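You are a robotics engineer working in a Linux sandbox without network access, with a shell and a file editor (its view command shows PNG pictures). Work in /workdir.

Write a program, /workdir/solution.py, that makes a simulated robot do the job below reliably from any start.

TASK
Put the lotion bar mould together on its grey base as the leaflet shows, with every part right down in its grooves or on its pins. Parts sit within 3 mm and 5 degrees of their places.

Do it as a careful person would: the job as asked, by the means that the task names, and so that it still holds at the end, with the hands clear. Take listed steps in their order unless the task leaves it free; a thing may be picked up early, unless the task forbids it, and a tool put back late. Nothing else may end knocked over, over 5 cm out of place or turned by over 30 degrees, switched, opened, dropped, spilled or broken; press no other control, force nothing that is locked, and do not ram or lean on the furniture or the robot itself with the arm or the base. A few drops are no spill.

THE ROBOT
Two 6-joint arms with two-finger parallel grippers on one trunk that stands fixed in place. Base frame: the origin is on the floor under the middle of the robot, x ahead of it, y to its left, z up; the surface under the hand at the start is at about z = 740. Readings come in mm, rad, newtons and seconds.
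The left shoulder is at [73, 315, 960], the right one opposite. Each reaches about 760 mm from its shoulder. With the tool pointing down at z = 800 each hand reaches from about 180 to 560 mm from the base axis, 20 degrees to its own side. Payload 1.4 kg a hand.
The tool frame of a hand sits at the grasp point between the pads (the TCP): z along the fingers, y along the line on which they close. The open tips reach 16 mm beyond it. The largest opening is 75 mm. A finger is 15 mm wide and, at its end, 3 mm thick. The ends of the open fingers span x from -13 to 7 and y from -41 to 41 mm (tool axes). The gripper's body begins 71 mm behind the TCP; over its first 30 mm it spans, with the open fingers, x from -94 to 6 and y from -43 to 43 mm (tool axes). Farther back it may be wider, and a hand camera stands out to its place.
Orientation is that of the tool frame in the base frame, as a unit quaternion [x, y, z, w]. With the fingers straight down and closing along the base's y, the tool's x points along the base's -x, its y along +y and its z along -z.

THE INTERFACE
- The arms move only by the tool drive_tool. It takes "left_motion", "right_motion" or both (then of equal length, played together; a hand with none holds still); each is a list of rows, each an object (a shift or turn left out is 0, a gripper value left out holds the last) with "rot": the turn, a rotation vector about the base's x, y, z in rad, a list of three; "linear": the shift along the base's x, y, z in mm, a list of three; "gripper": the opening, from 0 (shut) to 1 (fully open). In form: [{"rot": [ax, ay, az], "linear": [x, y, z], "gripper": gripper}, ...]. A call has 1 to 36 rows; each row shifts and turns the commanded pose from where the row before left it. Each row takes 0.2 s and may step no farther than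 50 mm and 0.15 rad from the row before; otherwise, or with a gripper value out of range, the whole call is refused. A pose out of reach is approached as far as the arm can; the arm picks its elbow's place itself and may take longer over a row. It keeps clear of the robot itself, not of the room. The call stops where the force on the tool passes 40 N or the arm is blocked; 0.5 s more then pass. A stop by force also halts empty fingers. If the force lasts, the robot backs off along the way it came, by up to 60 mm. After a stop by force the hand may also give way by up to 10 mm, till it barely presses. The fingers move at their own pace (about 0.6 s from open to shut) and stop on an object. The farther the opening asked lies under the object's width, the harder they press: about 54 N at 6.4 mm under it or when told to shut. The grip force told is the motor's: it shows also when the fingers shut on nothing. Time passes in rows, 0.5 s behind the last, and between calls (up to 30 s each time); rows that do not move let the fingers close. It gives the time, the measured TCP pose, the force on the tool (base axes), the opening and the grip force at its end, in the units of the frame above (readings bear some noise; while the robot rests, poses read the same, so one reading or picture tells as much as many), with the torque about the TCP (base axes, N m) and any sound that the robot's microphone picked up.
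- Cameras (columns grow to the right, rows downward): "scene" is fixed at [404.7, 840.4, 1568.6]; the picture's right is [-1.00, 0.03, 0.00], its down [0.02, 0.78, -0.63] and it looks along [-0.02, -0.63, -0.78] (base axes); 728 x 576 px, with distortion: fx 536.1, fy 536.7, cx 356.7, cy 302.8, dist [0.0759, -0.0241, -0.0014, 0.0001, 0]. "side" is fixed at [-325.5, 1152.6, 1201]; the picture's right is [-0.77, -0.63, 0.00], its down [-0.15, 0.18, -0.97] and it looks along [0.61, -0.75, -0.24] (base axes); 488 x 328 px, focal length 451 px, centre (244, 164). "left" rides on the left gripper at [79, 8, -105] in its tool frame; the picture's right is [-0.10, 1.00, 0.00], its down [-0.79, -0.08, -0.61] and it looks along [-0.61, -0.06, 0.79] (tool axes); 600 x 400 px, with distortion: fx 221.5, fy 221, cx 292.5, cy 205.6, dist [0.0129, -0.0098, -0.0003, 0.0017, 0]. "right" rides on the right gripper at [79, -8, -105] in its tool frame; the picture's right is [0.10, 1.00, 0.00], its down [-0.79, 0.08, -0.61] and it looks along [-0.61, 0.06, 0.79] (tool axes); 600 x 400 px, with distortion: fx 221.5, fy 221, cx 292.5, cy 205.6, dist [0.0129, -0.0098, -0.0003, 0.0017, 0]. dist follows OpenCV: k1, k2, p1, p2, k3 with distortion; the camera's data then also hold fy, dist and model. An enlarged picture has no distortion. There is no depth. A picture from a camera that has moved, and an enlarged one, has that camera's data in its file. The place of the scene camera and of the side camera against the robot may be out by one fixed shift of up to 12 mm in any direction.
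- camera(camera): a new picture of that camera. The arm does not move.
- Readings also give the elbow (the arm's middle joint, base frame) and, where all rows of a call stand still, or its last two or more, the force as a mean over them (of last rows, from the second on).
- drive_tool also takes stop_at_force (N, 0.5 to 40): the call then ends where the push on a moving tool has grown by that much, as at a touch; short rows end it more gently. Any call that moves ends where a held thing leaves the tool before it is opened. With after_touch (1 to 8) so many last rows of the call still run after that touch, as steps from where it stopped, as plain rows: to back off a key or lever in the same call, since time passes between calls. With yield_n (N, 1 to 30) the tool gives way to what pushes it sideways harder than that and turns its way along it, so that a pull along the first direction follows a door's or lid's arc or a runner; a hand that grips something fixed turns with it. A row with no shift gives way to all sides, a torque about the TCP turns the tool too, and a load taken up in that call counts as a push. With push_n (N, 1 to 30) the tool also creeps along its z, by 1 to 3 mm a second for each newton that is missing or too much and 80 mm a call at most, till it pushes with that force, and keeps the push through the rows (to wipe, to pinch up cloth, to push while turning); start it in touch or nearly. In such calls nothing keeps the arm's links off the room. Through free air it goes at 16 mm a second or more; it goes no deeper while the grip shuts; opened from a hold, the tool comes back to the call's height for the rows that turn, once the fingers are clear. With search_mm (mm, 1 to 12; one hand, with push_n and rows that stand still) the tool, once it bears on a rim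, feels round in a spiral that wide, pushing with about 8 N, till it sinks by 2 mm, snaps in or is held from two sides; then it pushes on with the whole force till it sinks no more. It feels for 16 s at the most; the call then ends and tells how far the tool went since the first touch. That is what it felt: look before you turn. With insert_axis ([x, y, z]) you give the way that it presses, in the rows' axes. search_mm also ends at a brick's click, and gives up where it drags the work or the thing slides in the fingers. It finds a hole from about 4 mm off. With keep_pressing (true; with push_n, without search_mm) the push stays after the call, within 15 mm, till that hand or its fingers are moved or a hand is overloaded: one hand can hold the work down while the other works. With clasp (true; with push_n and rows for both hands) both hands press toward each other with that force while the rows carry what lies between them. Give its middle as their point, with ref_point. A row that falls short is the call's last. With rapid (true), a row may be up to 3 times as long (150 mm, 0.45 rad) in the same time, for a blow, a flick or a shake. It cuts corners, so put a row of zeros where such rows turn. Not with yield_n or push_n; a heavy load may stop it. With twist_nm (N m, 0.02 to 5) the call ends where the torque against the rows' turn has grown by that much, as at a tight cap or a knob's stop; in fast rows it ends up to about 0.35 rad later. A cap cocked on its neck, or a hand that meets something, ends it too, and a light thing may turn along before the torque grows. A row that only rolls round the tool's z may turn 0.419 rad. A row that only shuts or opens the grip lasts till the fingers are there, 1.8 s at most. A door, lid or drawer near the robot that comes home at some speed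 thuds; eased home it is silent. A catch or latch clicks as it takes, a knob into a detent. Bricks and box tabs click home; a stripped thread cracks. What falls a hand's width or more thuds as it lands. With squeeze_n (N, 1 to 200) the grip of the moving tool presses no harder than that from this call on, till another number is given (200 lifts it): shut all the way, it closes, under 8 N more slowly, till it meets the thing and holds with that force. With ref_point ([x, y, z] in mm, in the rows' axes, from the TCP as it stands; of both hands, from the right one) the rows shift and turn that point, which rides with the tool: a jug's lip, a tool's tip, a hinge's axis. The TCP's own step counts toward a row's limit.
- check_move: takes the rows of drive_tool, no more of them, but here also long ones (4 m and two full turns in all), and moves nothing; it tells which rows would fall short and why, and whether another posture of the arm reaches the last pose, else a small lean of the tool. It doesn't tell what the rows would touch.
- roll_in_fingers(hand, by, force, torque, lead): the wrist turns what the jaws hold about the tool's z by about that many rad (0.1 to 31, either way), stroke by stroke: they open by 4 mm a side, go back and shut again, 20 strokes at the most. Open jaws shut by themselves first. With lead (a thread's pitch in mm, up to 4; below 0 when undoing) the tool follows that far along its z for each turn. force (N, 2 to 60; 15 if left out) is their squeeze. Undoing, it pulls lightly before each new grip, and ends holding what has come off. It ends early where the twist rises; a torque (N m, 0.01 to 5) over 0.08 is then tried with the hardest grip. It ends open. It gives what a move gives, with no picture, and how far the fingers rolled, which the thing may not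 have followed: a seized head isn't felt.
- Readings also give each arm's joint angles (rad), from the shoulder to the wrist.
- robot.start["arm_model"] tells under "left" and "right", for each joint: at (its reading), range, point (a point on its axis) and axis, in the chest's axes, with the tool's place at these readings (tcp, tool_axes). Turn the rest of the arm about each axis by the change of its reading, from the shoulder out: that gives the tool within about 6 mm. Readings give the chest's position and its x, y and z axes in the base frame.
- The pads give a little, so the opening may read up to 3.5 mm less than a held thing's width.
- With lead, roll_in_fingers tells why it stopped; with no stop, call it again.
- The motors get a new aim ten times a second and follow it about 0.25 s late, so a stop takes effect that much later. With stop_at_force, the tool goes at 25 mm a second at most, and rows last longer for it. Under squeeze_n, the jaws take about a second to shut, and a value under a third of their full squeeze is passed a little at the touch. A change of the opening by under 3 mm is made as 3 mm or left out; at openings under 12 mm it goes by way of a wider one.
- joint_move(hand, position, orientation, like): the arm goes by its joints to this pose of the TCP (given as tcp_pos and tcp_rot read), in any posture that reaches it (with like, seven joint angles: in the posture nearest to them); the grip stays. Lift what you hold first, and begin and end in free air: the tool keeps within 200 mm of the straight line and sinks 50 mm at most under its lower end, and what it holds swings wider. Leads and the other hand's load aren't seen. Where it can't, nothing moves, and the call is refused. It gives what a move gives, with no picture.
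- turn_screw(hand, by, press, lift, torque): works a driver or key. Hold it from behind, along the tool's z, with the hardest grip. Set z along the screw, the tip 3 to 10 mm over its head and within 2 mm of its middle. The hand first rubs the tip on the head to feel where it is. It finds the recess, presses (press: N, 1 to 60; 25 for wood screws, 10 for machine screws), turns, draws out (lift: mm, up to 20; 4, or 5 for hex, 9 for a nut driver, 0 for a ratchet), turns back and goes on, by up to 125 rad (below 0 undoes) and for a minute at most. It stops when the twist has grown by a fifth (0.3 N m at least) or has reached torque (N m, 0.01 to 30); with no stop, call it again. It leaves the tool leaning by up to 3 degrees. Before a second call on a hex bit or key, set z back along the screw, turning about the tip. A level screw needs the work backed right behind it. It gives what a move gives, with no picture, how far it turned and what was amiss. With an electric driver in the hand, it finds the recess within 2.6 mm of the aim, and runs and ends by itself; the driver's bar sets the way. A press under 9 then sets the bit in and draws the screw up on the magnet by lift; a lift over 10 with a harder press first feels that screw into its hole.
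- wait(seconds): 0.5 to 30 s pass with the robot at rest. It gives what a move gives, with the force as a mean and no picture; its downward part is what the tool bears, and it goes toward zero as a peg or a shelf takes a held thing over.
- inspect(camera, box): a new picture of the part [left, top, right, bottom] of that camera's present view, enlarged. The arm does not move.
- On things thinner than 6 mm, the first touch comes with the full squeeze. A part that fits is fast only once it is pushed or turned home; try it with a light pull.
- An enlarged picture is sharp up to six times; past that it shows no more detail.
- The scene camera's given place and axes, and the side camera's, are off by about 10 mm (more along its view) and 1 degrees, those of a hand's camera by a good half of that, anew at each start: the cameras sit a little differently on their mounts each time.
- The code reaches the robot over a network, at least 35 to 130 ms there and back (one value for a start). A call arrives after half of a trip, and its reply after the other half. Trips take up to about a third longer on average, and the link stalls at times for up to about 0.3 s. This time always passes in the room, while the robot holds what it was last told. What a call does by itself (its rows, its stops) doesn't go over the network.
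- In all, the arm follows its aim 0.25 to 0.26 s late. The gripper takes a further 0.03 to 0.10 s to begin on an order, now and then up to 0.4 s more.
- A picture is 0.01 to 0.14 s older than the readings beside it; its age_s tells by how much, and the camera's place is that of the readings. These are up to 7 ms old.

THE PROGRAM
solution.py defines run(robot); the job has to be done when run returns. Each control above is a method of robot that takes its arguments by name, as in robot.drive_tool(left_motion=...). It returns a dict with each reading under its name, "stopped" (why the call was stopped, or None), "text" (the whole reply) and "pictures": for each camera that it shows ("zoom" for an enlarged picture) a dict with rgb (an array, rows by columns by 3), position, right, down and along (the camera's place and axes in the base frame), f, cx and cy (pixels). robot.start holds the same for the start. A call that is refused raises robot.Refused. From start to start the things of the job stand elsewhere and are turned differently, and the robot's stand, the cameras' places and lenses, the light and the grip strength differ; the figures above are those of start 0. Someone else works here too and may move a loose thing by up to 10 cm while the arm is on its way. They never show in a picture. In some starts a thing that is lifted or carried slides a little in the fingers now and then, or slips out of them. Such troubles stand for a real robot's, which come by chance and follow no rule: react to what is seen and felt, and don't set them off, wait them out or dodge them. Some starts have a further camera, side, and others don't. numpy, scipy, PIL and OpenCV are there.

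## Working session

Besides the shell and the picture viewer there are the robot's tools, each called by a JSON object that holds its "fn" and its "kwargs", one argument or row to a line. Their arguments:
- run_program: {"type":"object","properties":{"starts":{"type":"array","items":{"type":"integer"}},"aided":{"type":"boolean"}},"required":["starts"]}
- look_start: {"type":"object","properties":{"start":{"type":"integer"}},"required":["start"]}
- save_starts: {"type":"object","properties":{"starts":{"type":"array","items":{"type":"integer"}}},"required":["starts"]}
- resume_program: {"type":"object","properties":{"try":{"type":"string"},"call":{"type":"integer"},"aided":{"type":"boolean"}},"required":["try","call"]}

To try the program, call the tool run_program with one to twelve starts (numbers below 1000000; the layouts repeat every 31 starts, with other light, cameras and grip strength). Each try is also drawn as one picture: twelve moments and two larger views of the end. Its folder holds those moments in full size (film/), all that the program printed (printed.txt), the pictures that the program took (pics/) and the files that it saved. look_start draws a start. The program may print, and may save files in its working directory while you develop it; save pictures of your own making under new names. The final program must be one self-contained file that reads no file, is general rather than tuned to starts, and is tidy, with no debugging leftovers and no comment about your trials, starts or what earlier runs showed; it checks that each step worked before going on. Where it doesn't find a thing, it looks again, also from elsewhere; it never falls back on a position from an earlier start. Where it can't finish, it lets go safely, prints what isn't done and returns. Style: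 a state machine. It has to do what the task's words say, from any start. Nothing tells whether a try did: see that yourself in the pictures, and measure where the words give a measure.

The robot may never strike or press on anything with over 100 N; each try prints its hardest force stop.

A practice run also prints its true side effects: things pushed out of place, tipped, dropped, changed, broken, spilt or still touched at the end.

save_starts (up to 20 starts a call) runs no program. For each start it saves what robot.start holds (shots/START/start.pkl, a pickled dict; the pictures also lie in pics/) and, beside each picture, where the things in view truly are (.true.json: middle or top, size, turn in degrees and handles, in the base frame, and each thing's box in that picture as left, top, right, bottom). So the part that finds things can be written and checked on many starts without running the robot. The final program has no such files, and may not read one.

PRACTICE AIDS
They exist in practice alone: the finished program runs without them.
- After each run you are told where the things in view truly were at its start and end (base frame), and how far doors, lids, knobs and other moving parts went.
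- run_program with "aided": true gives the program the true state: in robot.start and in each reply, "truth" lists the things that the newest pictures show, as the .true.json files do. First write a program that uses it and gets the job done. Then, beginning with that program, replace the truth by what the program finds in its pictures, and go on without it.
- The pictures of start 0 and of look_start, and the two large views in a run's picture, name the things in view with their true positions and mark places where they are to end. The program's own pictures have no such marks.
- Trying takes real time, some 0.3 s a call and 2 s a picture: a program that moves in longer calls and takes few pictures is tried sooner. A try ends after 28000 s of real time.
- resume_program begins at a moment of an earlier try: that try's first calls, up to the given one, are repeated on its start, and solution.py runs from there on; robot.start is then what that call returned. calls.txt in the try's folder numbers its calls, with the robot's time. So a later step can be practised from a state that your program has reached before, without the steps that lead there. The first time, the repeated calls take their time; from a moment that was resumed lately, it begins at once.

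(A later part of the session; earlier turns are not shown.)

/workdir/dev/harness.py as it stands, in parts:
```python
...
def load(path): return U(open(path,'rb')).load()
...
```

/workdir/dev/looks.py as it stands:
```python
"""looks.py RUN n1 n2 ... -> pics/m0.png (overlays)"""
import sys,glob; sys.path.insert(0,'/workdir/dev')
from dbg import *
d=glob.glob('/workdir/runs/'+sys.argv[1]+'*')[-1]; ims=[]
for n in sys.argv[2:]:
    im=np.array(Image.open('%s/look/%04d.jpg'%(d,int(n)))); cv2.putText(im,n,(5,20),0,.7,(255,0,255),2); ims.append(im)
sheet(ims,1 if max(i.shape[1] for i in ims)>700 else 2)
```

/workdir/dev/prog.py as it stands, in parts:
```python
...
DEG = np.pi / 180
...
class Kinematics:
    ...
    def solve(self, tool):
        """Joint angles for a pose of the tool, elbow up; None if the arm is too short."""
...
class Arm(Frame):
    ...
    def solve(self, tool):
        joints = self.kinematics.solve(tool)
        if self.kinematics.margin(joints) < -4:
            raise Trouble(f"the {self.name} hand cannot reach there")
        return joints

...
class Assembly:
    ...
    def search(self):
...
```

```bash
cd /workdir; echo '{"resume":"/workdir/runs/015_start4/ck/0122_choose.pkl","raw":1}' > dev/cfg.json
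cat > dev/brief.py <<'E'
"""brief.py RUN [from] [to] [-l]: log without looks"""
import sys,glob,re
a=[x for x in sys.argv[1:] if x!='-l']
for d in sorted(glob.glob('/workdir/runs/'+a[0]+'*')):
    print('==',d); lo=int(a[1]) if len(a)>1 else 0; hi=int(a[2]) if len(a)>2 else 1e9; n=0
    for l in open(d+'/log.txt'):
        m=re.match(r'\[(\d+)\]',l); n=int(m.group(1)) if m else n
        if not lo<=n<=hi or (' look ' in l and 'FAIL' not in l and '-l' not in sys.argv) or re.match(r'\s+[~^]+$',l) or re.search('STATE (choose|release|fit) ',l): continue
        print(l.rstrip()[:190].replace('   ',' ').replace('-0.0 ','0 ').replace('0.0 ','0 ') if 0 else re.sub(r'(?<![\d.])-?0\.0\b','0',l.rstrip()).replace('   ',' ')[:190])
E
```

```text
(no output)
```

{"fn": "resume_program", "kwargs": {
  "try": "015_start4",
  "call": 122
}}

```text
start 4: the program ran to its end; ended at 548 s after 445 calls; force stops 0; side effects: mould divider2 is still touched; picture: runs/016_start4/film.png
truly, at the start (base frame, mm): corner post middle [474.0, 472.0, 782.0], turned -90.0 degrees; corner post middle [474.0, 424.0, 782.0], turned -90.0 degrees; corner post middle [530.0, 472.0, 782.0], turned -90.0 degrees; corner post middle [530.0, 424.0, 782.0], turned -90.0 degrees; mould wall middle [502.0, 374.0, 770.0], turned 0.0 degrees; mould wall middle [502.0, 325.0, 770.0], turned 0.0 degrees; mould wall middle [502.0, 276.0, 770.0], turned 0.0 degrees; mould wall middle [502.0, 227.0, 770.0], turned 0.0 degrees; teal divider middle [502.0, -67.0, 770.0], turned 0.0 degrees; teal divider middle [502.0, -163.0, 770.0], turned 0.0 degrees; pink divider middle [502.0, -115.0, 770.0], turned 0.0 degrees; pink divider middle [502.0, -211.0, 770.0], turned 0.0 degrees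; lock bar middle [502.0, -261.0, 762.0], turned 0.0 degrees; lock bar middle [502.0, -311.0, 762.0], turned 0.0 degrees
truly, at the end (base frame, mm): corner post middle [299.0, -8.0, 790.0], turned -90.0 degrees; corner post middle [474.0, -6.0, 790.0], turned -90.0 degrees; corner post middle [473.0, 168.0, 790.0], turned -90.0 degrees; corner post middle [299.0, 167.0, 790.0], turned -90.0 degrees; mould wall middle [387.0, -7.0, 790.0], turned 0.0 degrees; mould wall middle [299.0, 80.0, 790.0], turned -90.0 degrees; mould wall middle [386.0, 168.0, 790.0], turned 0.0 degrees; mould wall middle [474.0, 82.0, 790.0], turned -90.0 degrees; teal divider middle [414.0, 81.0, 790.0], turned 90.0 degrees; teal divider middle [360.0, 81.0, 790.0], turned 90.0 degrees; pink divider middle [387.0, 108.0, 791.0], turned 0.0 degrees; pink divider middle [502.0, -211.0, 770.0], turned 0.0 degrees; lock bar middle [502.0, -261.0, 762.0], turned 0.0 degrees; lock bar middle [502.0, -311.0, 762.0], turned 0.0 degrees; mould base middle [386.0, 80.0, 759.0], turned -90.0 degrees; mould kit board middle [487.0, 80.0, 750.0], turned -90.0 degrees
EXC Trouble('the pink divider does not go right down')
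calls 567 state fit seated 10 real 808 {'drive_tool': 563, 'inspect': 220}
```

```bash
cd /workdir; python3 dev/brief.py 016 | cut -c1-150
```

```text
== /workdir/runs/016_start4
[122] STATE pick t=136 real=0 left corner post at (27.7 344.9 0.1 | 0.1 0.1 -0.5) goal (-87.0 87.0 8.0 | 0 0 0) final True cost 1 grasp (-5.2 0 48.8 |
[144] move to (1.0 1.0 27.1 | 4.0 -4.0 0) got (-0.2 1.4 26.3 | 3.8 -3.9 -0.3) hand (-6.2 0 48.5 | 0.4 -18.2 1.0) F [-0.8, 4.5, 0.1]
[147] move to (1.0 1.0 17.1 | 4.0 -4.0 0) got (1.5 1.7 17.0 | 4.3 -3.9 0.1) hand (-6.1 0 48.4 | 0.4 -18.3 1.2) F [-0.5, 0.2, 1.1]
[150] move to (-1.5 -1.5 5.3 | 1.0 -1.0 0) got (-0.9 0 5.6 | 1.9 -1.3 0.1) hand (-6.0 0 48.3 | 0.4 -18.3 1.3) F [-0.6, -0.3, 0.8]
[153] move to (0 0 -3.0 | 0 0 0) got (-0.9 0.1 0.4 | 0 -0.2 0) hand (-5.9 0 48.3 | 0.4 -18.3 1.4) F [-1.4, -0.4, 6.3]
[162] STATE pick t=176 real=70 left corner post at (28.4 392.8 0 | 0.1 0.1 -0.2) goal (87.0 87.0 8.0 | 0 0 0) final True cost 2 grasp (-6.9 0 48.3 | 0
[181] move to (1.0 1.0 27.1 | 4.0 -4.0 0) got (1.2 0.9 29.7 | 3.7 -4.0 0.3) hand (-8.1 -0.2 47.2 | 0.4 -23.8 0.9) F [-0.4, 0.6, 1.5]
[184] move to (1.0 1.0 17.1 | 4.0 -4.0 0) got (1.5 0 16.9 | 4.0 -4.0 -0.1) hand (-8.1 -0.2 47.2 | 0.4 -23.9 1.0) F [0.9, -0.1, 1.0]
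[187] move to (-1.5 -1.5 5.3 | 1.0 -1.0 0) got (-1.2 -0.2 5.0 | 1.6 -0.9 -0.1) hand (-8.1 -0.2 47.2 | 0.4 -23.9 1.1) F [-1.3, -0.1, -0.4]
[190] move to (0 0 -3.0 | 0 0 0) got (-1.0 -0.1 0.7 | 0.3 0.3 -0.4) hand (-8.1 -0.2 47.2 | 0.4 -23.9 1.2) F [-6.2, 1.7, 2.1]
[199] STATE pick t=214 real=133 left wall at (0.6 147.5 -0.4 | 0 -0.1 -0.1) goal (87.0 0 20.0 | 0 0 -90.0) final True cost 0 grasp (-17.2 0 37.8 | 0 -
[227] move to (1.0 0.1 53.1 | 0 -5.0 0.2) got (1.5 -2.2 51.4 | -0.2 -4.8 -0.3) hand (-18.2 0.1 36.6 | -0.3 -17.8 0) F [-10.6, 1.7, -2.2]
[230] move to (1.0 0.1 53.1 | 0 -5.0 0.2) got (1.8 2.2 55.0 | 0.3 -5.0 0.3) hand (-18.2 0 36.5 | -0.3 -17.8 0) F [6.7, -2.0, -1.0]
[233] move to (0.9 0 53.1 | 0 -5.0 0.2) got (0.5 -0.3 52.1 | 0 -4.9 -0.1) hand (-18.1 0 36.5 | -0.3 -17.8 0) F [1.2, -1.2, -0.9]
[236] move to (0.9 0 43.6 | 0 -5.0 0.2) got (-0.2 -1.1 42.8 | 0 -4.9 0.2) hand (-18.1 0 36.4 | -0.3 -17.9 0) F [-4.8, 1.6, -0.1]
[239] move to (-1.5 0 40.2 | 0 -3.5 0.2) got (-3.3 0.4 40.9 | -0.1 -3.4 0.6) hand (-18.0 0 36.4 | -0.3 -18.0 0) F [-2.8, 1.5, -0.6]
[242] move to (-1.4 0 35.5 | 0 -0.3 0.2) got (-0.9 0.8 36.6 | 0 -0.7 0.4) hand (-17.9 0 36.4 | -0.3 -18.0 0) F [-4.2, 1.4, -1.6]
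[245] move to (0 0 -3.0 | 0 0 0) got (-0.7 0.4 0.8 | -0.1 -0.1 0.1) hand (-18.1 0 36.3 | -0.3 -18.2 0) F [0.6, 0.1, 2.0]
[248] move to (0 0 -5.0 | 0 0 0) got (-0.6 0.6 0.8 | 0.5 -0.1 0.2) hand (-18.2 0 36.3 | -0.2 -18.3 0) F [-3.8, 2.0, 0.9]
[257] STATE pick t=262 real=231 left wall at (0.7 196.9 -0.3 | 0 -0.2 -0.1) goal (0 87.0 20.0 | 0 0 0) final True cost 0 grasp (-15.6 0 38.0 | 0 -12.0
[279] move to (0.5 0.2 53.1 | 0 -5.0 0.1) got (0.3 1.1 54.2 | 0.1 -5.4 0.1) hand (-14.4 0 36.3 | 0 -12.4 -0.1) F [5.3, 0.1, 0.6]
[282] move to (0.5 0.2 53.1 | 0 -5.0 0.1) got (-0.6 -0.1 52.1 | 0 -4.6 0) hand (-14.3 0 36.3 | -0.1 -12.4 -0.1) F [-2.9, 0.9, -0.6]
[285] move to (0.5 0.2 53.1 | 0 -5.0 0.1) got (-0.4 0.1 51.9 | 0 -4.7 0.1) hand (-14.3 -0.1 36.3 | -0.1 -12.4 -0.1) F [1.2, -2.0, -3.0]
[288] move to (0.5 0.2 53.1 | 0 -5.0 0.1) got (0.5 -0.1 52.3 | -0.1 -5.1 0.3) hand (-14.3 -0.1 36.3 | -0.1 -12.4 -0.1) F [0, -0.5, -1.9]
[291] move to (0.6 0.2 43.6 | 0 -5.0 0.1) got (1.2 0.8 44.2 | 0.2 -5.3 0.2) hand (-14.3 0 36.3 | -0.1 -12.4 0) F [0.5, -0.4, -0.1]
[294] move to (-1.8 0.2 40.2 | 0 -3.5 0.1) got (-0.5 0.4 41.5 | 0.3 -3.9 0.1) hand (-14.3 0 36.3 | -0.1 -12.4 -0.1) F [0.8, 0.8, 0.7]
[297] move to (-1.6 0.1 35.5 | 0 -0.3 0.2) got (-0.3 -0.4 35.5 | 0.3 -0.5 0) hand (-14.3 0 36.3 | -0.1 -12.4 -0.1) F [-8.3, 3.5, -2.0]
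[300] move to (0 0 -3.0 | 0 0 0) got (0.5 -0.4 0.3 | 0.2 -0.1 0) hand (-14.3 0 36.3 | -0.1 -12.4 -0.1) F [0.8, -0.1, 1.7]
[309] STATE pick t=305 real=311 left wall at (0.6 246.2 -0.4 | 0.2 -0.2 -0.1) goal (-87.0 0 20.0 | 0 0 -90.0) final True cost 0 grasp (-15.6 0 38.0 | 
[331] move to (1.3 -0.5 53.1 | 0 -5.0 -0.1) got (2.8 -0.2 53.0 | 0.2 -4.8 -0.4) hand (-15.2 -0.1 36.5 | 0 -12.3 0) F [1.2, -1.6, -0.4]
[334] move to (1.3 -0.5 53.1 | 0 -5.0 -0.1) got (0.8 -0.4 52.8 | -0.3 -5.0 0) hand (-15.1 -0.1 36.4 | 0.1 -12.4 0) F [3.7, -3.1, -1.9]
[337] move to (1.3 -0.5 43.6 | 0 -5.0 -0.1) got (0.2 0.1 43.7 | -0.4 -4.6 0.1) hand (-15.1 -0.2 36.4 | 0.1 -12.4 0) F [-0.5, 1.0, 0.7]
[340] move to (-1.1 -0.5 40.2 | 0 -3.5 -0.1) got (-0.5 -0.2 39.2 | -0.3 -3.5 0.2) hand (-15.0 -0.2 36.3 | 0.2 -12.5 0) F [1.2, -0.6, -0.2]
[343] move to (-0.9 -0.5 35.5 | 0 -0.3 -0.1) got (-0.2 0 36.6 | -0.1 -0.5 -0.1) hand (-15.0 -0.2 36.3 | 0.2 -12.5 0) F [-1.3, 2.0, -1.8]
[346] move to (0 0 -3.0 | 0 0 0) got (0.2 -0.3 1.0 | -0.3 -0.3 -0.1) hand (-15.2 -0.2 36.4 | 0.3 -12.6 -0.1) F [-0.3, 1.3, 1.7]
[349] move to (0 0 -5.0 | 0 0 0) got (0.2 0.3 0.6 | 0.2 0 0.1) hand (-15.2 -0.2 36.4 | 0.4 -12.6 -0.1) F [-2.1, 2.3, 4.1]
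[358] STATE pick t=348 real=399 left wall at (0.7 295.0 -0.3 | 0.2 -0.2 0) goal (0 -87.0 20.0 | 0 0 0) final True cost 0 grasp (-15.6 0 38.0 | 0 -12.0
[377] move to (0.8 -0.2 53.1 | 0 -5.0 0.1) got (-0.4 2.0 51.7 | 0.5 -4.5 -0.1) hand (-16.2 0 36.1 | 0.3 -12.1 0.1) F [2.1, -1.9, -0.1]
[380] move to (0.8 -0.2 53.1 | 0 -5.0 0.1) got (0.3 0.5 52.4 | 0 -4.8 0.2) hand (-16.2 -0.1 36.0 | 0.3 -12.2 0.1) F [-2.8, 3.7, -1.6]
[383] move to (0.8 -0.3 43.6 | 0 -5.0 0.1) got (0.5 -1.2 44.5 | 0 -4.9 0.1) hand (-16.2 -0.1 36.0 | 0.3 -12.1 0) F [0.2, 0.7, -0.2]
[386] move to (-1.5 -0.3 40.2 | 0 -3.5 0.2) got (-0.4 -2.3 42.4 | -0.2 -4.1 0.1) hand (-16.2 -0.1 36.0 | 0.3 -12.1 0) F [-1.8, 1.7, -1.7]
[389] move to (-1.4 -0.3 35.5 | 0 -0.3 0.2) got (0.7 -2.1 37.4 | -0.4 -1.0 0.3) hand (-16.2 -0.1 36.0 | 0.3 -12.1 0) F [-1.8, 2.0, -1.0]
[392] move to (0 0 -3.0 | 0 0 0) got (0.6 -1.4 0.3 | -0.3 -0.3 0.3) hand (-16.2 -0.1 36.0 | 0.3 -12.1 0) F [-2.8, 2.8, 1.0]
[401] STATE pick t=389 real=479 right teal divider at (0.1 -147.3 0.1 | -0.2 -0.2 -0.1) goal (27.0 0 20.0 | 0 0 90.0) final True cost 3 grasp (-18.9 0
[424] move to (0.6 -0.4 53.1 | 0 -5.0 0) got (1.3 2.3 51.9 | -0.1 -4.9 0.3) hand (-18.8 0 39.3 | -0.1 -24.5 -0.3) F [8.3, 7.6, -0.8]
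[427] move to (0.5 -0.4 53.1 | 0 -5.0 0) got (0.8 -1.6 55.3 | -0.2 -5.1 -0.1) hand (-18.8 0 39.4 | 0 -24.5 -0.3) F [3.7, 4.5, 0.2]
[430] move to (0.5 -0.4 53.1 | 0 -5.0 0) got (0.7 -0.5 52.4 | 0 -5.1 0.2) hand (-18.9 -0.1 39.6 | 0 -24.6 -0.3) F [-2.3, -1.7, -0.4]
[433] move to (0.4 -0.4 43.6 | 0 -5.0 0) got (0.5 -0.3 46.3 | -0.1 -5.2 0) hand (-18.9 -0.1 39.7 | 0 -24.6 -0.3) F [1.0, -1.2, 1.2]
[436] move to (-2.0 -0.4 40.2 | 0 -3.5 0) got (-0.3 -0.4 41.5 | 0 -3.7 0) hand (-19.0 -0.1 39.8 | 0 -24.6 -0.3) F [6.7, 4.3, 0.4]
[439] move to (-1.9 -0.3 35.5 | 0 -0.3 0) got (0.3 -0.6 38.4 | -0.2 -0.6 0.1) hand (-19.1 -0.1 39.9 | 0 -24.5 -0.3) F [1.4, 1.3, 0.5]
[442] move to (0 0 -3.0 | 0 0 0) got (-0.3 -0.5 -0.7 | -0.1 0 -0.1) hand (-19.1 -0.1 39.8 | 0 -24.5 -0.3) F [-1.4, -1.6, 1.0]
[451] STATE pick t=438 real=572 right teal divider at (0 -243.4 -0.2 | -0.2 0 -0.1) goal (-27.0 0 20.0 | 0 0 90.0) final True cost 0 grasp (-17.2 0 40
[488] move to (0.4 -0.3 53.1 | 0 -5.0 -0.1) got (1.8 1.9 51.6 | 0.3 -4.9 0.1) hand (-16.8 -0.1 42.3 | 0.1 -18.1 -0.2) F [1.4, 3.1, -0.1]
[491] move to (0.3 -0.3 53.1 | 0 -5.0 -0.1) got (-0.2 -0.6 52.3 | -0.4 -5.2 0.1) hand (-16.9 -0.1 42.3 | 0.1 -18.1 -0.2) F [0.4, 1.3, 0.2]
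[494] move to (0.3 -0.3 43.6 | 0 -5.0 -0.1) got (0.4 -0.7 44.6 | 0 -5.1 -0.1) hand (-16.8 -0.1 42.4 | 0.1 -18.3 -0.2) F [-1.8, -2.1, 0.1]
[497] move to (-2.1 -0.3 40.2 | 0 -3.5 -0.1) got (0.2 -0.8 42.3 | -0.1 -4.1 0) hand (-16.9 -0.1 42.5 | 0.1 -18.2 -0.3) F [2.3, 1.3, 1.1]
[500] move to (-1.9 -0.3 35.5 | 0 -0.3 -0.1) got (0.3 -0.4 36.5 | -0.1 -1.1 0) hand (-16.9 -0.1 42.6 | 0 -18.2 -0.2) F [-1.2, -2.4, -0.9]
[503] move to (0 0 -3.0 | 0 0 0) got (0.5 -0.4 -0.8 | -0.1 -0.3 0) hand (-16.9 -0.1 42.7 | 0 -18.2 -0.2) F [-1.9, -1.6, 1.2]
[512] STATE pick t=490 real=657 right pink divider at (0.2 -194.9 -0.4 | -0.1 -0.2 -0.1) goal (0 27.0 20.0 | 0 0 0) final True cost 7 grasp (-64.9 0 4
[540] move to (0.8 1.1 53.1 | 0 -5.0 -0.2) got (0 0.3 53.5 | -0.2 -4.8 -0.1) hand (-63.1 0.1 40.8 | -0.1 -24.9 0) F [1.1, 2.1, 0]
[543] move to (0.9 1.1 43.6 | 0 -5.0 -0.2) got (0 -0.1 41.0 | -0.3 -4.8 -0.4) hand (-62.7 0 40.7 | 0 -24.9 0) F [0.9, 3.0, 0.9]
[546] move to (-1.4 1.0 40.2 | 0 -3.5 -0.2) got (-1.8 0.8 40.6 | -0.1 -3.7 -0.4) hand (-62.4 0.1 40.5 | 0 -24.8 -0.1) F [2.4, 6.1, -0.4]
[549] move to (-1.2 1.0 35.5 | 0 -0.3 -0.2) got (-1.0 0.4 34.0 | 0.3 -0.1 -0.5) hand (-62.1 0.1 40.4 | 0 -24.8 -0.1) F [-5.2, -7.9, -1.3]
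[552] move to (0 0 -3.0 | 0 0 0) got (-0.8 -0.1 1.7 | 0 0.1 -0.4) hand (-62.1 0.1 40.4 | 0 -24.8 -0.1) F [-2.1, 0.1, 2.7]
[555] move to (0 0 -5.0 | 0 0 0) got (-0.7 0.3 1.8 | 0.5 0 -0.2) hand (-62.1 0.1 40.4 | 0 -24.8 -0.1) F [-1.2, -3.8, 2.6]
[558] move to (0 0 -7.0 | 0 0 0) got (-0.6 0.5 1.9 | 0.7 -0.1 -0.2) hand (-62.1 0.1 40.4 | 0 -24.8 -0.1) F [-1.6, -4.4, 3.6]
[561] move to (0 0 -9.0 | 0 0 0) got (-0.6 0.7 2.0 | 0.6 -0.1 -0.2) hand (-62.1 0.1 40.4 | 0 -24.8 -0.1) F [-0.5, -0.8, 4.0]
[564] move to (0 0 -11.0 | 0 0 0) got (-0.5 1.2 2.5 | 0.8 -0.5 0.1) hand (-62.1 0.1 40.4 | 0 -24.8 -0.1) F [-3.3, -5.0, 5.6]
[567] move to (0 0 -13.0 | 0 0 0) got (-0.4 1.4 2.3 | 0.7 -0.4 0) hand (-62.1 0.1 40.4 | 0 -24.8 -0.1) F [-2.9, -6.1, 5.1]
[567] Traceback (most recent call last):
  File "/workdir/dev/harness.py", line 67, in run
  log('STATE',A.state,'t=%.0f real=%.0f'%(RB.last['t'],time.time()-t0),x); A.step(); k+=1
  File "/workdir/dev/prog.py", line 1457, in step
  self.state = getattr(self, self.state)()
  File "/workdir/dev/prog.py", line 1534, in fit
  fitter.fit_between(self.seated(POST if shape in (WALL, BAR) else WALL))
  File "/workdir/dev/prog.py", line 1374, in fit_between
  return self.push_home()
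  File "/workdir/dev/prog.py", line 1321, in push_home
  raise Trouble(f"the {self.part.shape.name} does not go right down")
prog.Trouble: the pink divider does not go right down

[567] seated corner post (0.4 -0.4 0.4 | -0.1 0.1 0.4)
[567] seated corner post (-0.6 1.3 1.0 | 0 0.2 0.1)
[567] seated corner post (-0.7 -0.6 0.9 | -0.3 -0.2 0)
[567] seated corner post (0.2 0.5 0.3 | 0.2 0 0.3)
[567] seated wall (-0.8 0.4 0.4 | 0.1 0.1 0.2)
[567] seated wall (1.0 1.3 0.3 | 0.3 0.1 -0.6)
[567] seated wall (-0.8 -0.6 0.8 | -0.2 -0.1 -0.3)
[567] seated wall (0.1 -0.9 0.5 | -0.2 0.2 -0.1)
[567] seated teal divider (-0.3 -0.7 0.6 | -0.1 -0.1 0)
[567] seated teal divider (-0.2 -0.7 0.8 | -0.2 -0.1 0.1)
```

```bash
cd /workdir; python3 dev/brief.py 016 451 485 -l | cut -c1-190; python3 dev/looks.py 016 279 433 552
```

```text
== /workdir/runs/016_start4
[451] look r  bd1.00/121 ct0.63/119 ct0.81/82 ct0.84/23 wl0.92/293 wl0.84/104 wl0.90/304 wl0.94/407 tr0.78/162 tip [ 28.8 -13. 75.6] w12.9
[451] STATE pick t=438 real=572 right teal divider at (0 -243.4 -0.2 | -0.2 0 -0.1) goal (-27.0 0 20.0 | 0 0 90.0) final True cost 0 grasp (-17.2 0 40.8 | 0 -18.0 0) open 18
[454] look r  be0.41/97 bd0.59/738 ct0.68/47 wl0.94/51 wl0.94/86 pr0.86/190 tr0.96/157 pr0.89/197 lr0.91/295 lr0.91/201 tip [  97.9 -241.5  101.8] w18.0
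[457] look r  be0.46/84 bd0.57/692 ct0.73/59 wl1.00/22 wl0.82/57 pr0.85/180 tr0.90/160 pr0.75/217 lr0.88/322 lr0.88/244 tip [ 100.1 -242.7 54.1] w18.0
[460] look r  be0.44/80 bd0.57/730 ct0.67/60 wl1.00/15 wl0.78/44 pr0.79/189 tr0.88/168 pr0.65/199 lr0.88/323 lr0.90/239 tip [ 100.3 -246.6 51.3] w18.0
[463] look r  be0.38/74 bd0.57/698 ct0.69/62 wl1.00/14 wl0.74/46 pr0.79/194 tr0.89/162 pr0.69/218 lr0.89/325 lr0.89/254 tip [ 103.4 -244.8 53.5] w18.0
[466] look r  be0.51/75 bd0.54/713 ct0.60/62 wl1.00/15 wl0.74/44 pr0.81/186 tr0.82/164 pr0.68/205 lr0.88/325 lr0.89/248 tip [ 100.4 -245.9 50.7] w18.0
[469] look r  be0.37/62 bd0.49/684 ct0.61/58 wl0.84/23 pr0.75/184 tr0.86/164 pr0.70/188 lr0.85/335 lr0.76/234 tip [  98.5 -245.7 23.1] w18.0
[472] look r  be0.52/61 bd0.53/707 ct0.68/61 wl0.80/27 pr0.77/194 tr0.91/168 pr0.68/204 lr0.84/349 lr0.81/235 tip [ 102.6 -243.2 26. ] w18.0
[475] look r  be0.52/63 bd0.50/690 ct0.65/57 wl0.84/28 pr0.77/188 tr0.86/162 pr0.63/186 lr0.86/332 lr0.78/229 tip [  98.9 -245.2 26.4] w18.0
[478] look r  be0.43/60 bd0.51/705 ct0.68/61 wl0.80/26 pr0.74/193 tr0.86/166 pr0.70/196 lr0.87/346 lr0.79/236 tip [ 101.5 -244.4 26.6] w18.0
[481] look r  be0.50/60 bd0.51/705 ct0.63/63 wl0.89/26 pr0.77/211 tr0.87/117 pr0.70/240 lr0.87/344 lr0.79/235 tip [ 101.6 -244.7 26.7] w3.1
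[485] look r  bd0.96/152 ct0.61/20 ct0.82/52 ct0.47/24 wl0.82/294 wl0.63/137 wl0.92/278 wl1.00/73 tr0.73/223 tr0.80/142 tip [-24.3 -15.6 124.5] w3.1
```

View /workdir/pics/m0.png

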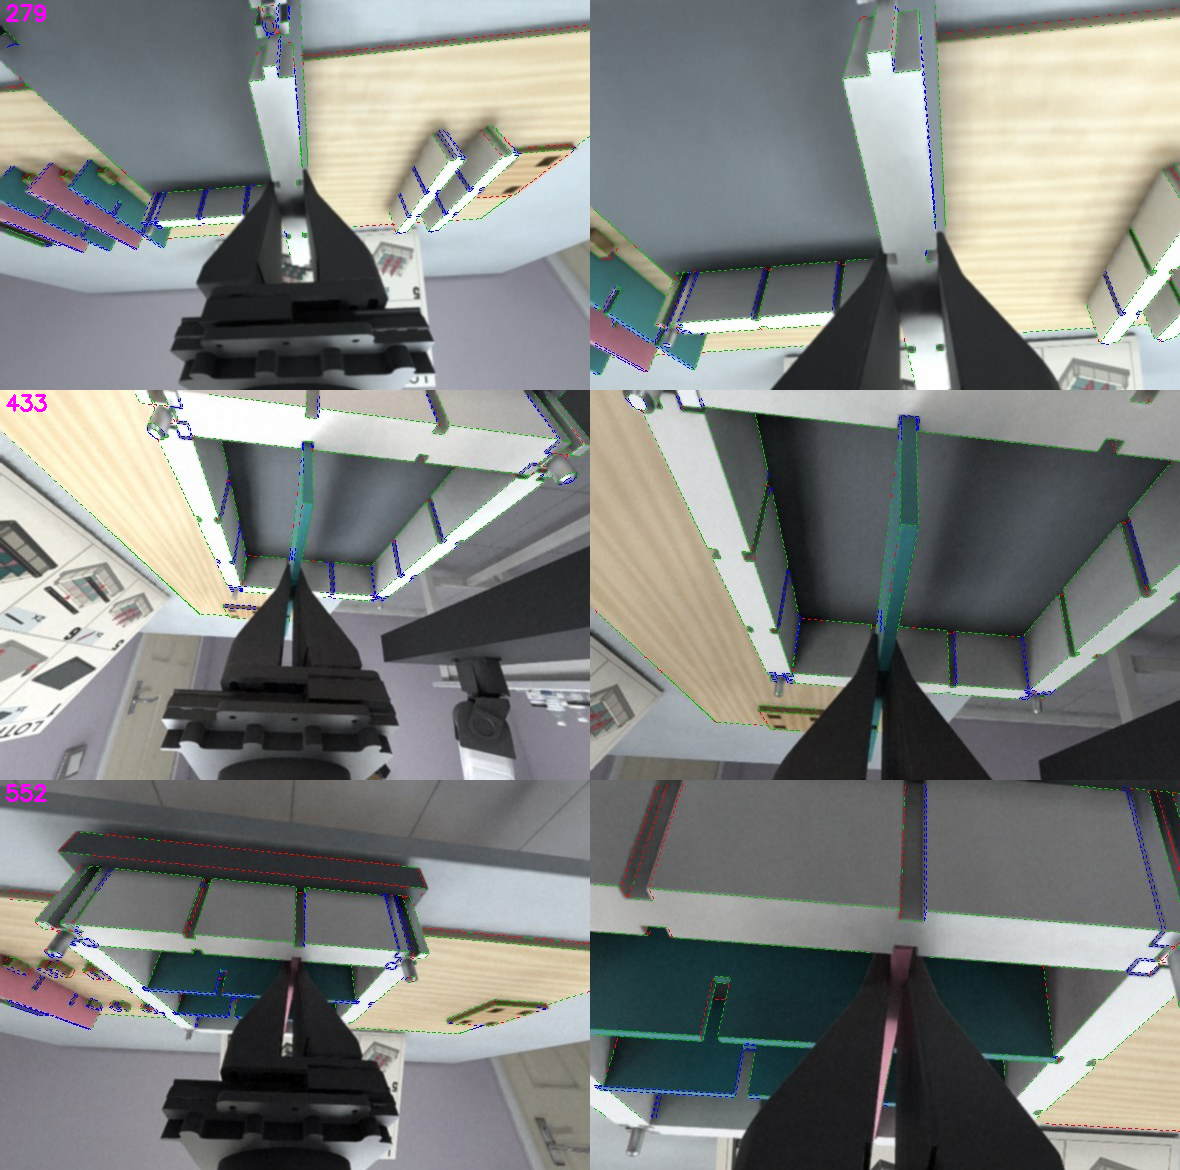

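```bash
cd /workdir/dev; cat > an7.py <<'E'
import harness as H, glob, sys
from dbg import *
from prog import *
rows={'left':[],'right':[]}
for f in sorted(glob.glob('../runs/015_start4/look/*.pkl'))+sorted(glob.glob('../runs/016_start4/look/*.pkl')):
    d=H.load(f); a=d['arm']; n=int(f[-8:-4]); q=a.kinematics.solve(a.aimed)
    rows[a.name].append((n,q,a.joints.copy(),a.goal.copy(),a.shortfall.copy()))
for h,rng_ in (('right',(400,482)),('left',(200,236))):
    R=rows[h]
    for p,c in zip(R,R[1:]):
        if rng_[0]<=c[0]<=rng_[1]: print(h[0],c[0],'want',(c[3]-p[2])/DEG,'moved',(c[2]-p[2])/DEG,'cmd-q',(c[1]-c[2])/DEG)
E
python3 an7.py | sed 's/  */ /g'
```

```text
r 408 want [-0.28 4. 4.73 -8.77 -0.02 -0.23] moved [-0.29 3.9 4.7 -8.59 -0.17 -0.06] cmd-q [-0.12 0.28 0.4 -0.57 -0.04 -0.17]
r 411 want [-0.16 -0.01 0.24 -0.39 0.25 -0.17] moved [-0.29 0. -0.11 -0.11 0.17 -0.34] cmd-q [-0.17 -0.12 0.76 -0.84 0.28 -0.18]
r 414 want [ 0.08 2.57 2.09 -4.69 0.13 0.16] moved [ 0.29 2.64 2.29 -4.81 0. 0.11] cmd-q [-0.21 0.2 0.41 -0.61 0.17 0.02]
r 417 want [-0.21 -0.07 -0.21 0.13 0.13 0.04] moved [-0.11 -0.11 0.23 -0.46 0. 0. ] cmd-q [-0.1 0.32 0.18 -0.15 0.17 0.02]
r 421 want [ 12.89 0.47 -25.19 28.71 -29.52 -72.48] moved [ 12.61 0.8 -25.38 28.88 -29.39 -72.59] cmd-q [ 0.25 -0.12 0.09 -0.27 -0.24 -0.1 ]
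r 424 want [ -1.47 -2.96 12.16 -12.62 -4.75 -0.09] moved [ -1.32 -3.21 12.78 -13.18 -4.58 0.11] cmd-q [-0.29 -0.58 -0.02 -0.21 -0.41 -0.09]
r 427 want [-0.33 0.19 -0.57 0.33 -0.17 0. ] moved [-0.4 0.11 -0.92 0.46 -0.11 0.11] cmd-q [-0.22 0.2 -0.17 0.16 -0.46 -0.2 ]
r 430 want [ 0.01 0.13 0.25 -0.12 -0.15 -0.11] moved [ 0.11 0.4 0.11 0. -0.4 -0.4 ] cmd-q [-0.14 -0.1 0.32 -0.41 -0.19 -0.06]
r 433 want [ 0.04 0.41 1.34 -1.83 0.15 0.29] moved [ 0.11 0. 1.49 -1.66 0.11 0.29] cmd-q [-0.17 0.33 0.12 -0.53 0.06 0.12]
r 436 want [ 0.31 1.24 -1.35 1.34 1.28 -0.08] moved [ 0.52 1.2 -1.6 1.26 1.09 0. ] cmd-q [-0.16 0.04 0.02 0.22 0.4 -0.11]
r 439 want [ 0.97 2.59 -4.22 3.86 2.74 0.16] moved [ 0.86 2.58 -4.76 4.3 2.58 0. ] cmd-q [ 0.18 0.02 0.3 -0.3 0.37 0.21]
r 442 want [ 0.22 3.29 3.55 -6.38 0.45 0.25] moved [ 0.29 3.09 3.38 -5.96 0.52 0.29] cmd-q [-0.17 0.2 0.38 -0.78 -0.08 -0.01]
r 445 want [-0. 0. 0. 0. -0. 0.] moved [ 0. -0.11 -0.63 0.57 0. 0. ] cmd-q [-0.11 -0.23 0.65 -0.68 -0.04 0.01]
r 448 want [-0. 0.11 0.63 -0.57 -0. 0. ] moved [0. 0.11 0. 0. 0. 0. ] cmd-q [-0.11 -0.34 0.65 -0.68 -0.04 0.01]
r 451 want [-0. -2.05 -3.07 5.12 0. 0. ] moved [ 0. -1.78 -3.78 5.39 0. 0. ] cmd-q [-0.11 -0.97 0.48 -0.12 -0.04 0.01]
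r 454 want [-24.78 -13.53 17.11 -3.19 23.62 61.58] moved [-24.69 -13.81 17.82 -3.5 23.61 61.71] cmd-q [-0.4 -0.7 0.28 -0.33 0.22 0.08]
r 457 want [-0.28 4.34 4.9 -9.24 0.32 -0.44] moved [-0.29 4.01 4.87 -9.11 0.23 -0.11] cmd-q [-0.21 0.33 0.31 -0.46 0.09 -0.47]
r 460 want [-0.16 0.29 0.16 -0.38 0.19 -0.26] moved [-0.29 0.29 0.4 -0.4 0.29 -0.52] cmd-q [-0.26 0.33 0.07 -0.44 0.22 -0.39]
r 463 want [ 0.16 0.03 -0.09 -0.07 -0.06 0.24] moved [ 0.29 0. -0.69 0. -0.11 0.23] cmd-q [-0.04 0.1 0.34 -0.42 -0.08 -0.08]
r 466 want [ 0.15 -0.08 0.58 -0.17 0.1 0.13] moved [ 0.11 0. 0.69 -0.17 0.29 0. ] cmd-q [ 0.04 -0.29 0.42 -0.49 0.06 0.05]
r 469 want [ 0.02 2.65 1.78 -4.54 -0.21 0.13] moved [ 0. 2.81 2.01 -4.53 -0.06 0. ] cmd-q [-0.15 0.15 0.24 -0.5 -0.28 -0.04]
r 472 want [-0.07 -0.21 -0.16 -0.13 -0.16 0.09] moved [-0.11 -0.11 -0.4 -0.29 -0.4 0.29] cmd-q [-0.21 -0.65 -0.01 -0.35 -0.24 -0.12]
r 475 want [-0.04 -0.14 0.33 0.11 0.22 -0.17] moved [ 0. -0.52 0.69 0.23 0.29 -0.17] cmd-q [-0.23 -0.23 0.03 -0.05 0.1 -0.38]
r 478 want [-0.03 0.35 -0.42 -0.02 0.03 -0.01] moved [ 0.23 0.4 -0.46 -0.11 0. 0.06] cmd-q [-0.45 0.27 -0.29 -0.18 -0.04 -0.26]
r 481 want [-0.26 -0.05 0.04 0.09 0.03 -0.06] moved [-0.23 0. -0.11 0.11 0. -0.06] cmd-q [-0.22 0.27 -0.18 -0.3 -0.04 -0.2 ]
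l 202 want [-9.3 3.69 -9.88 10.39 -5.16 -9.34] moved [-9.22 3.61 -9.4 10.03 -4.81 -9.22] cmd-q [-0.28 0.25 -0.28 0.48 -0.45 -0.38]
l 205 want [-0.2 4.27 4.97 -9.23 -0.45 -0.06] moved [-0.06 4.13 4.87 -9.05 -0.4 0. ] cmd-q [-0.24 0.39 0.32 -0.2 -0.29 -0.25]
l 208 want [-0.1 0.16 0.12 -0.35 -0.02 -0.06] moved [-0.34 0.17 0. -0.17 0. -0.11] cmd-q [-0.15 0.38 0.43 -0.37 -0.3 -0.29]
l 211 want [ 0.12 3.02 2.16 -5.31 -0.04 0.1 ] moved [ 0. 2.81 2.41 -5.21 0. 0. ] cmd-q [ 0.06 0.59 0.14 -0.4 -0.31 -0.1 ]
l 214 want [ 0.13 0.16 -0.25 -0.07 -0.01 0.1 ] moved [ 0.34 0.29 -0.4 -0.29 -0.17 0.11] cmd-q [ 0.03 0.47 -0.21 -0.07 -0.17 0.05]
l 217 want [ 0.13 -0.02 0.1 0.24 0.18 0.04] moved [0.06 0. 0.11 0.52 0.17 0.11] cmd-q [ 0.19 0.08 0.17 -0.05 0.05 -0.14]
l 220 want [ 0.07 -0.02 -0.02 -0.28 0.01 -0.08] moved [ 0. 0. 0.17 -0.11 -0.11 -0.11] cmd-q [ 0.19 0.08 -0.01 0.07 0.17 -0.03]
l 224 want [ 14.75 2.8 -29.94 37.56 -19.22 -73.34] moved [ 14.73 3.44 -30.37 37.7 -19.48 -73.22] cmd-q [ 0.19 -0.12 0.12 -0.07 -0.19 -0.49]
l 227 want [-1.86 -1.51 8.95 -9.41 -4.97 -1.39] moved [-1.89 -1.43 9.11 -9.22 -4.87 -1.66] cmd-q [-0.18 -0.9 0.47 -0.76 -0.29 -0.22]
l 230 want [-0.21 -0.03 -0.3 -0.01 -0.08 0.36] moved [-0.23 -0.06 -0.74 -0.06 0.06 0.57] cmd-q [-0.17 -0.59 0.41 -0.49 -0.35 -0.03]
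l 233 want [-0.05 -0.08 0.56 -0.13 -0.14 -0.21] moved [ 0. 0.06 0.74 -0.11 -0.06 -0.46] cmd-q [-0.12 -0.88 0.55 -0.75 -0.46 -0.1 ]
l 236 want [ 0.01 0.49 1.17 -1.8 -0.03 0.32] moved [ 0. 0.11 1.78 -2.18 0. 0.29] cmd-q [ 0. 0.07 0.02 -0.37 -0.21 0.15]
```

```bash
cd /workdir/dev; cat >> an7.py <<'E'
print()
from scipy.optimize import minimize
def sim(p,show=False):
    q0,q1,r=np.exp(p[:3]); E=[]; out=[]
    for h,R in rows.items():
        x=np.c_[np.zeros(6),p[3:9]]; P=np.array([np.diag([.3,.08])**2]*6); e=[]
        for a,c in zip(R,R[1:]):
            want=(c[3]-a[2])/DEG; mv=(c[2]-a[2])/DEG; y=(c[1]-c[2])/DEG; big=abs(want).max()
            P[:,0,0]+=q0**2+(q1*min(big,30))**2
            if big<0.01 or (c[4]==a[4]).all(): continue
            ee=np.full(6,np.nan)
            for j in range(6):
                if abs(mv[j])<0.05 or big>15 and abs(mv[j])<3: continue
                Hh=np.array([1,np.sign(mv[j])]); v=y[j]-Hh@x[j]; S=Hh@P[j]@Hh+r*r; K=P[j]@Hh/S; x[j]+=K*v; P[j]-=np.outer(K,K)*S; E.append(v*v/S+np.log(S)); ee[j]=v
            if big<15: e.append((ee,mv-want))
        e=np.array(e); out.append((h,len(e),np.sqrt(np.nanmean(e[:,0]**2,0)),np.sqrt((e[:,1]**2).mean(0)),x[:,1]))
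    if show:
        for o in out: print(*o)
    return sum(E)
p=minimize(sim,np.r_[np.log([.03,.005,.17]),.15,.33,.15,.2,.25,.17],method='Powell',options={'maxfev':600}).x; print(np.exp(p[:3]).round(4).tolist(),p[3:]); sim(p,True)
E
python3 an7.py | tail -3
```

```text
[0.029, 0.0048, 0.1982] [0.12 0.39 0.11 0.19 0.19 0.13]
left 49 [0.14 0.28 0.25 0.27 0.23 0.21] [0.1  0.21 0.3  0.28 0.15 0.13] [0.14 0.38 0.12 0.19 0.19 0.17]
right 24 [0.17 0.2  0.33 0.28 0.15 0.17] [0.11 0.19 0.33 0.26 0.15 0.16] [0.1  0.4  0.09 0.19 0.2  0.09]
```

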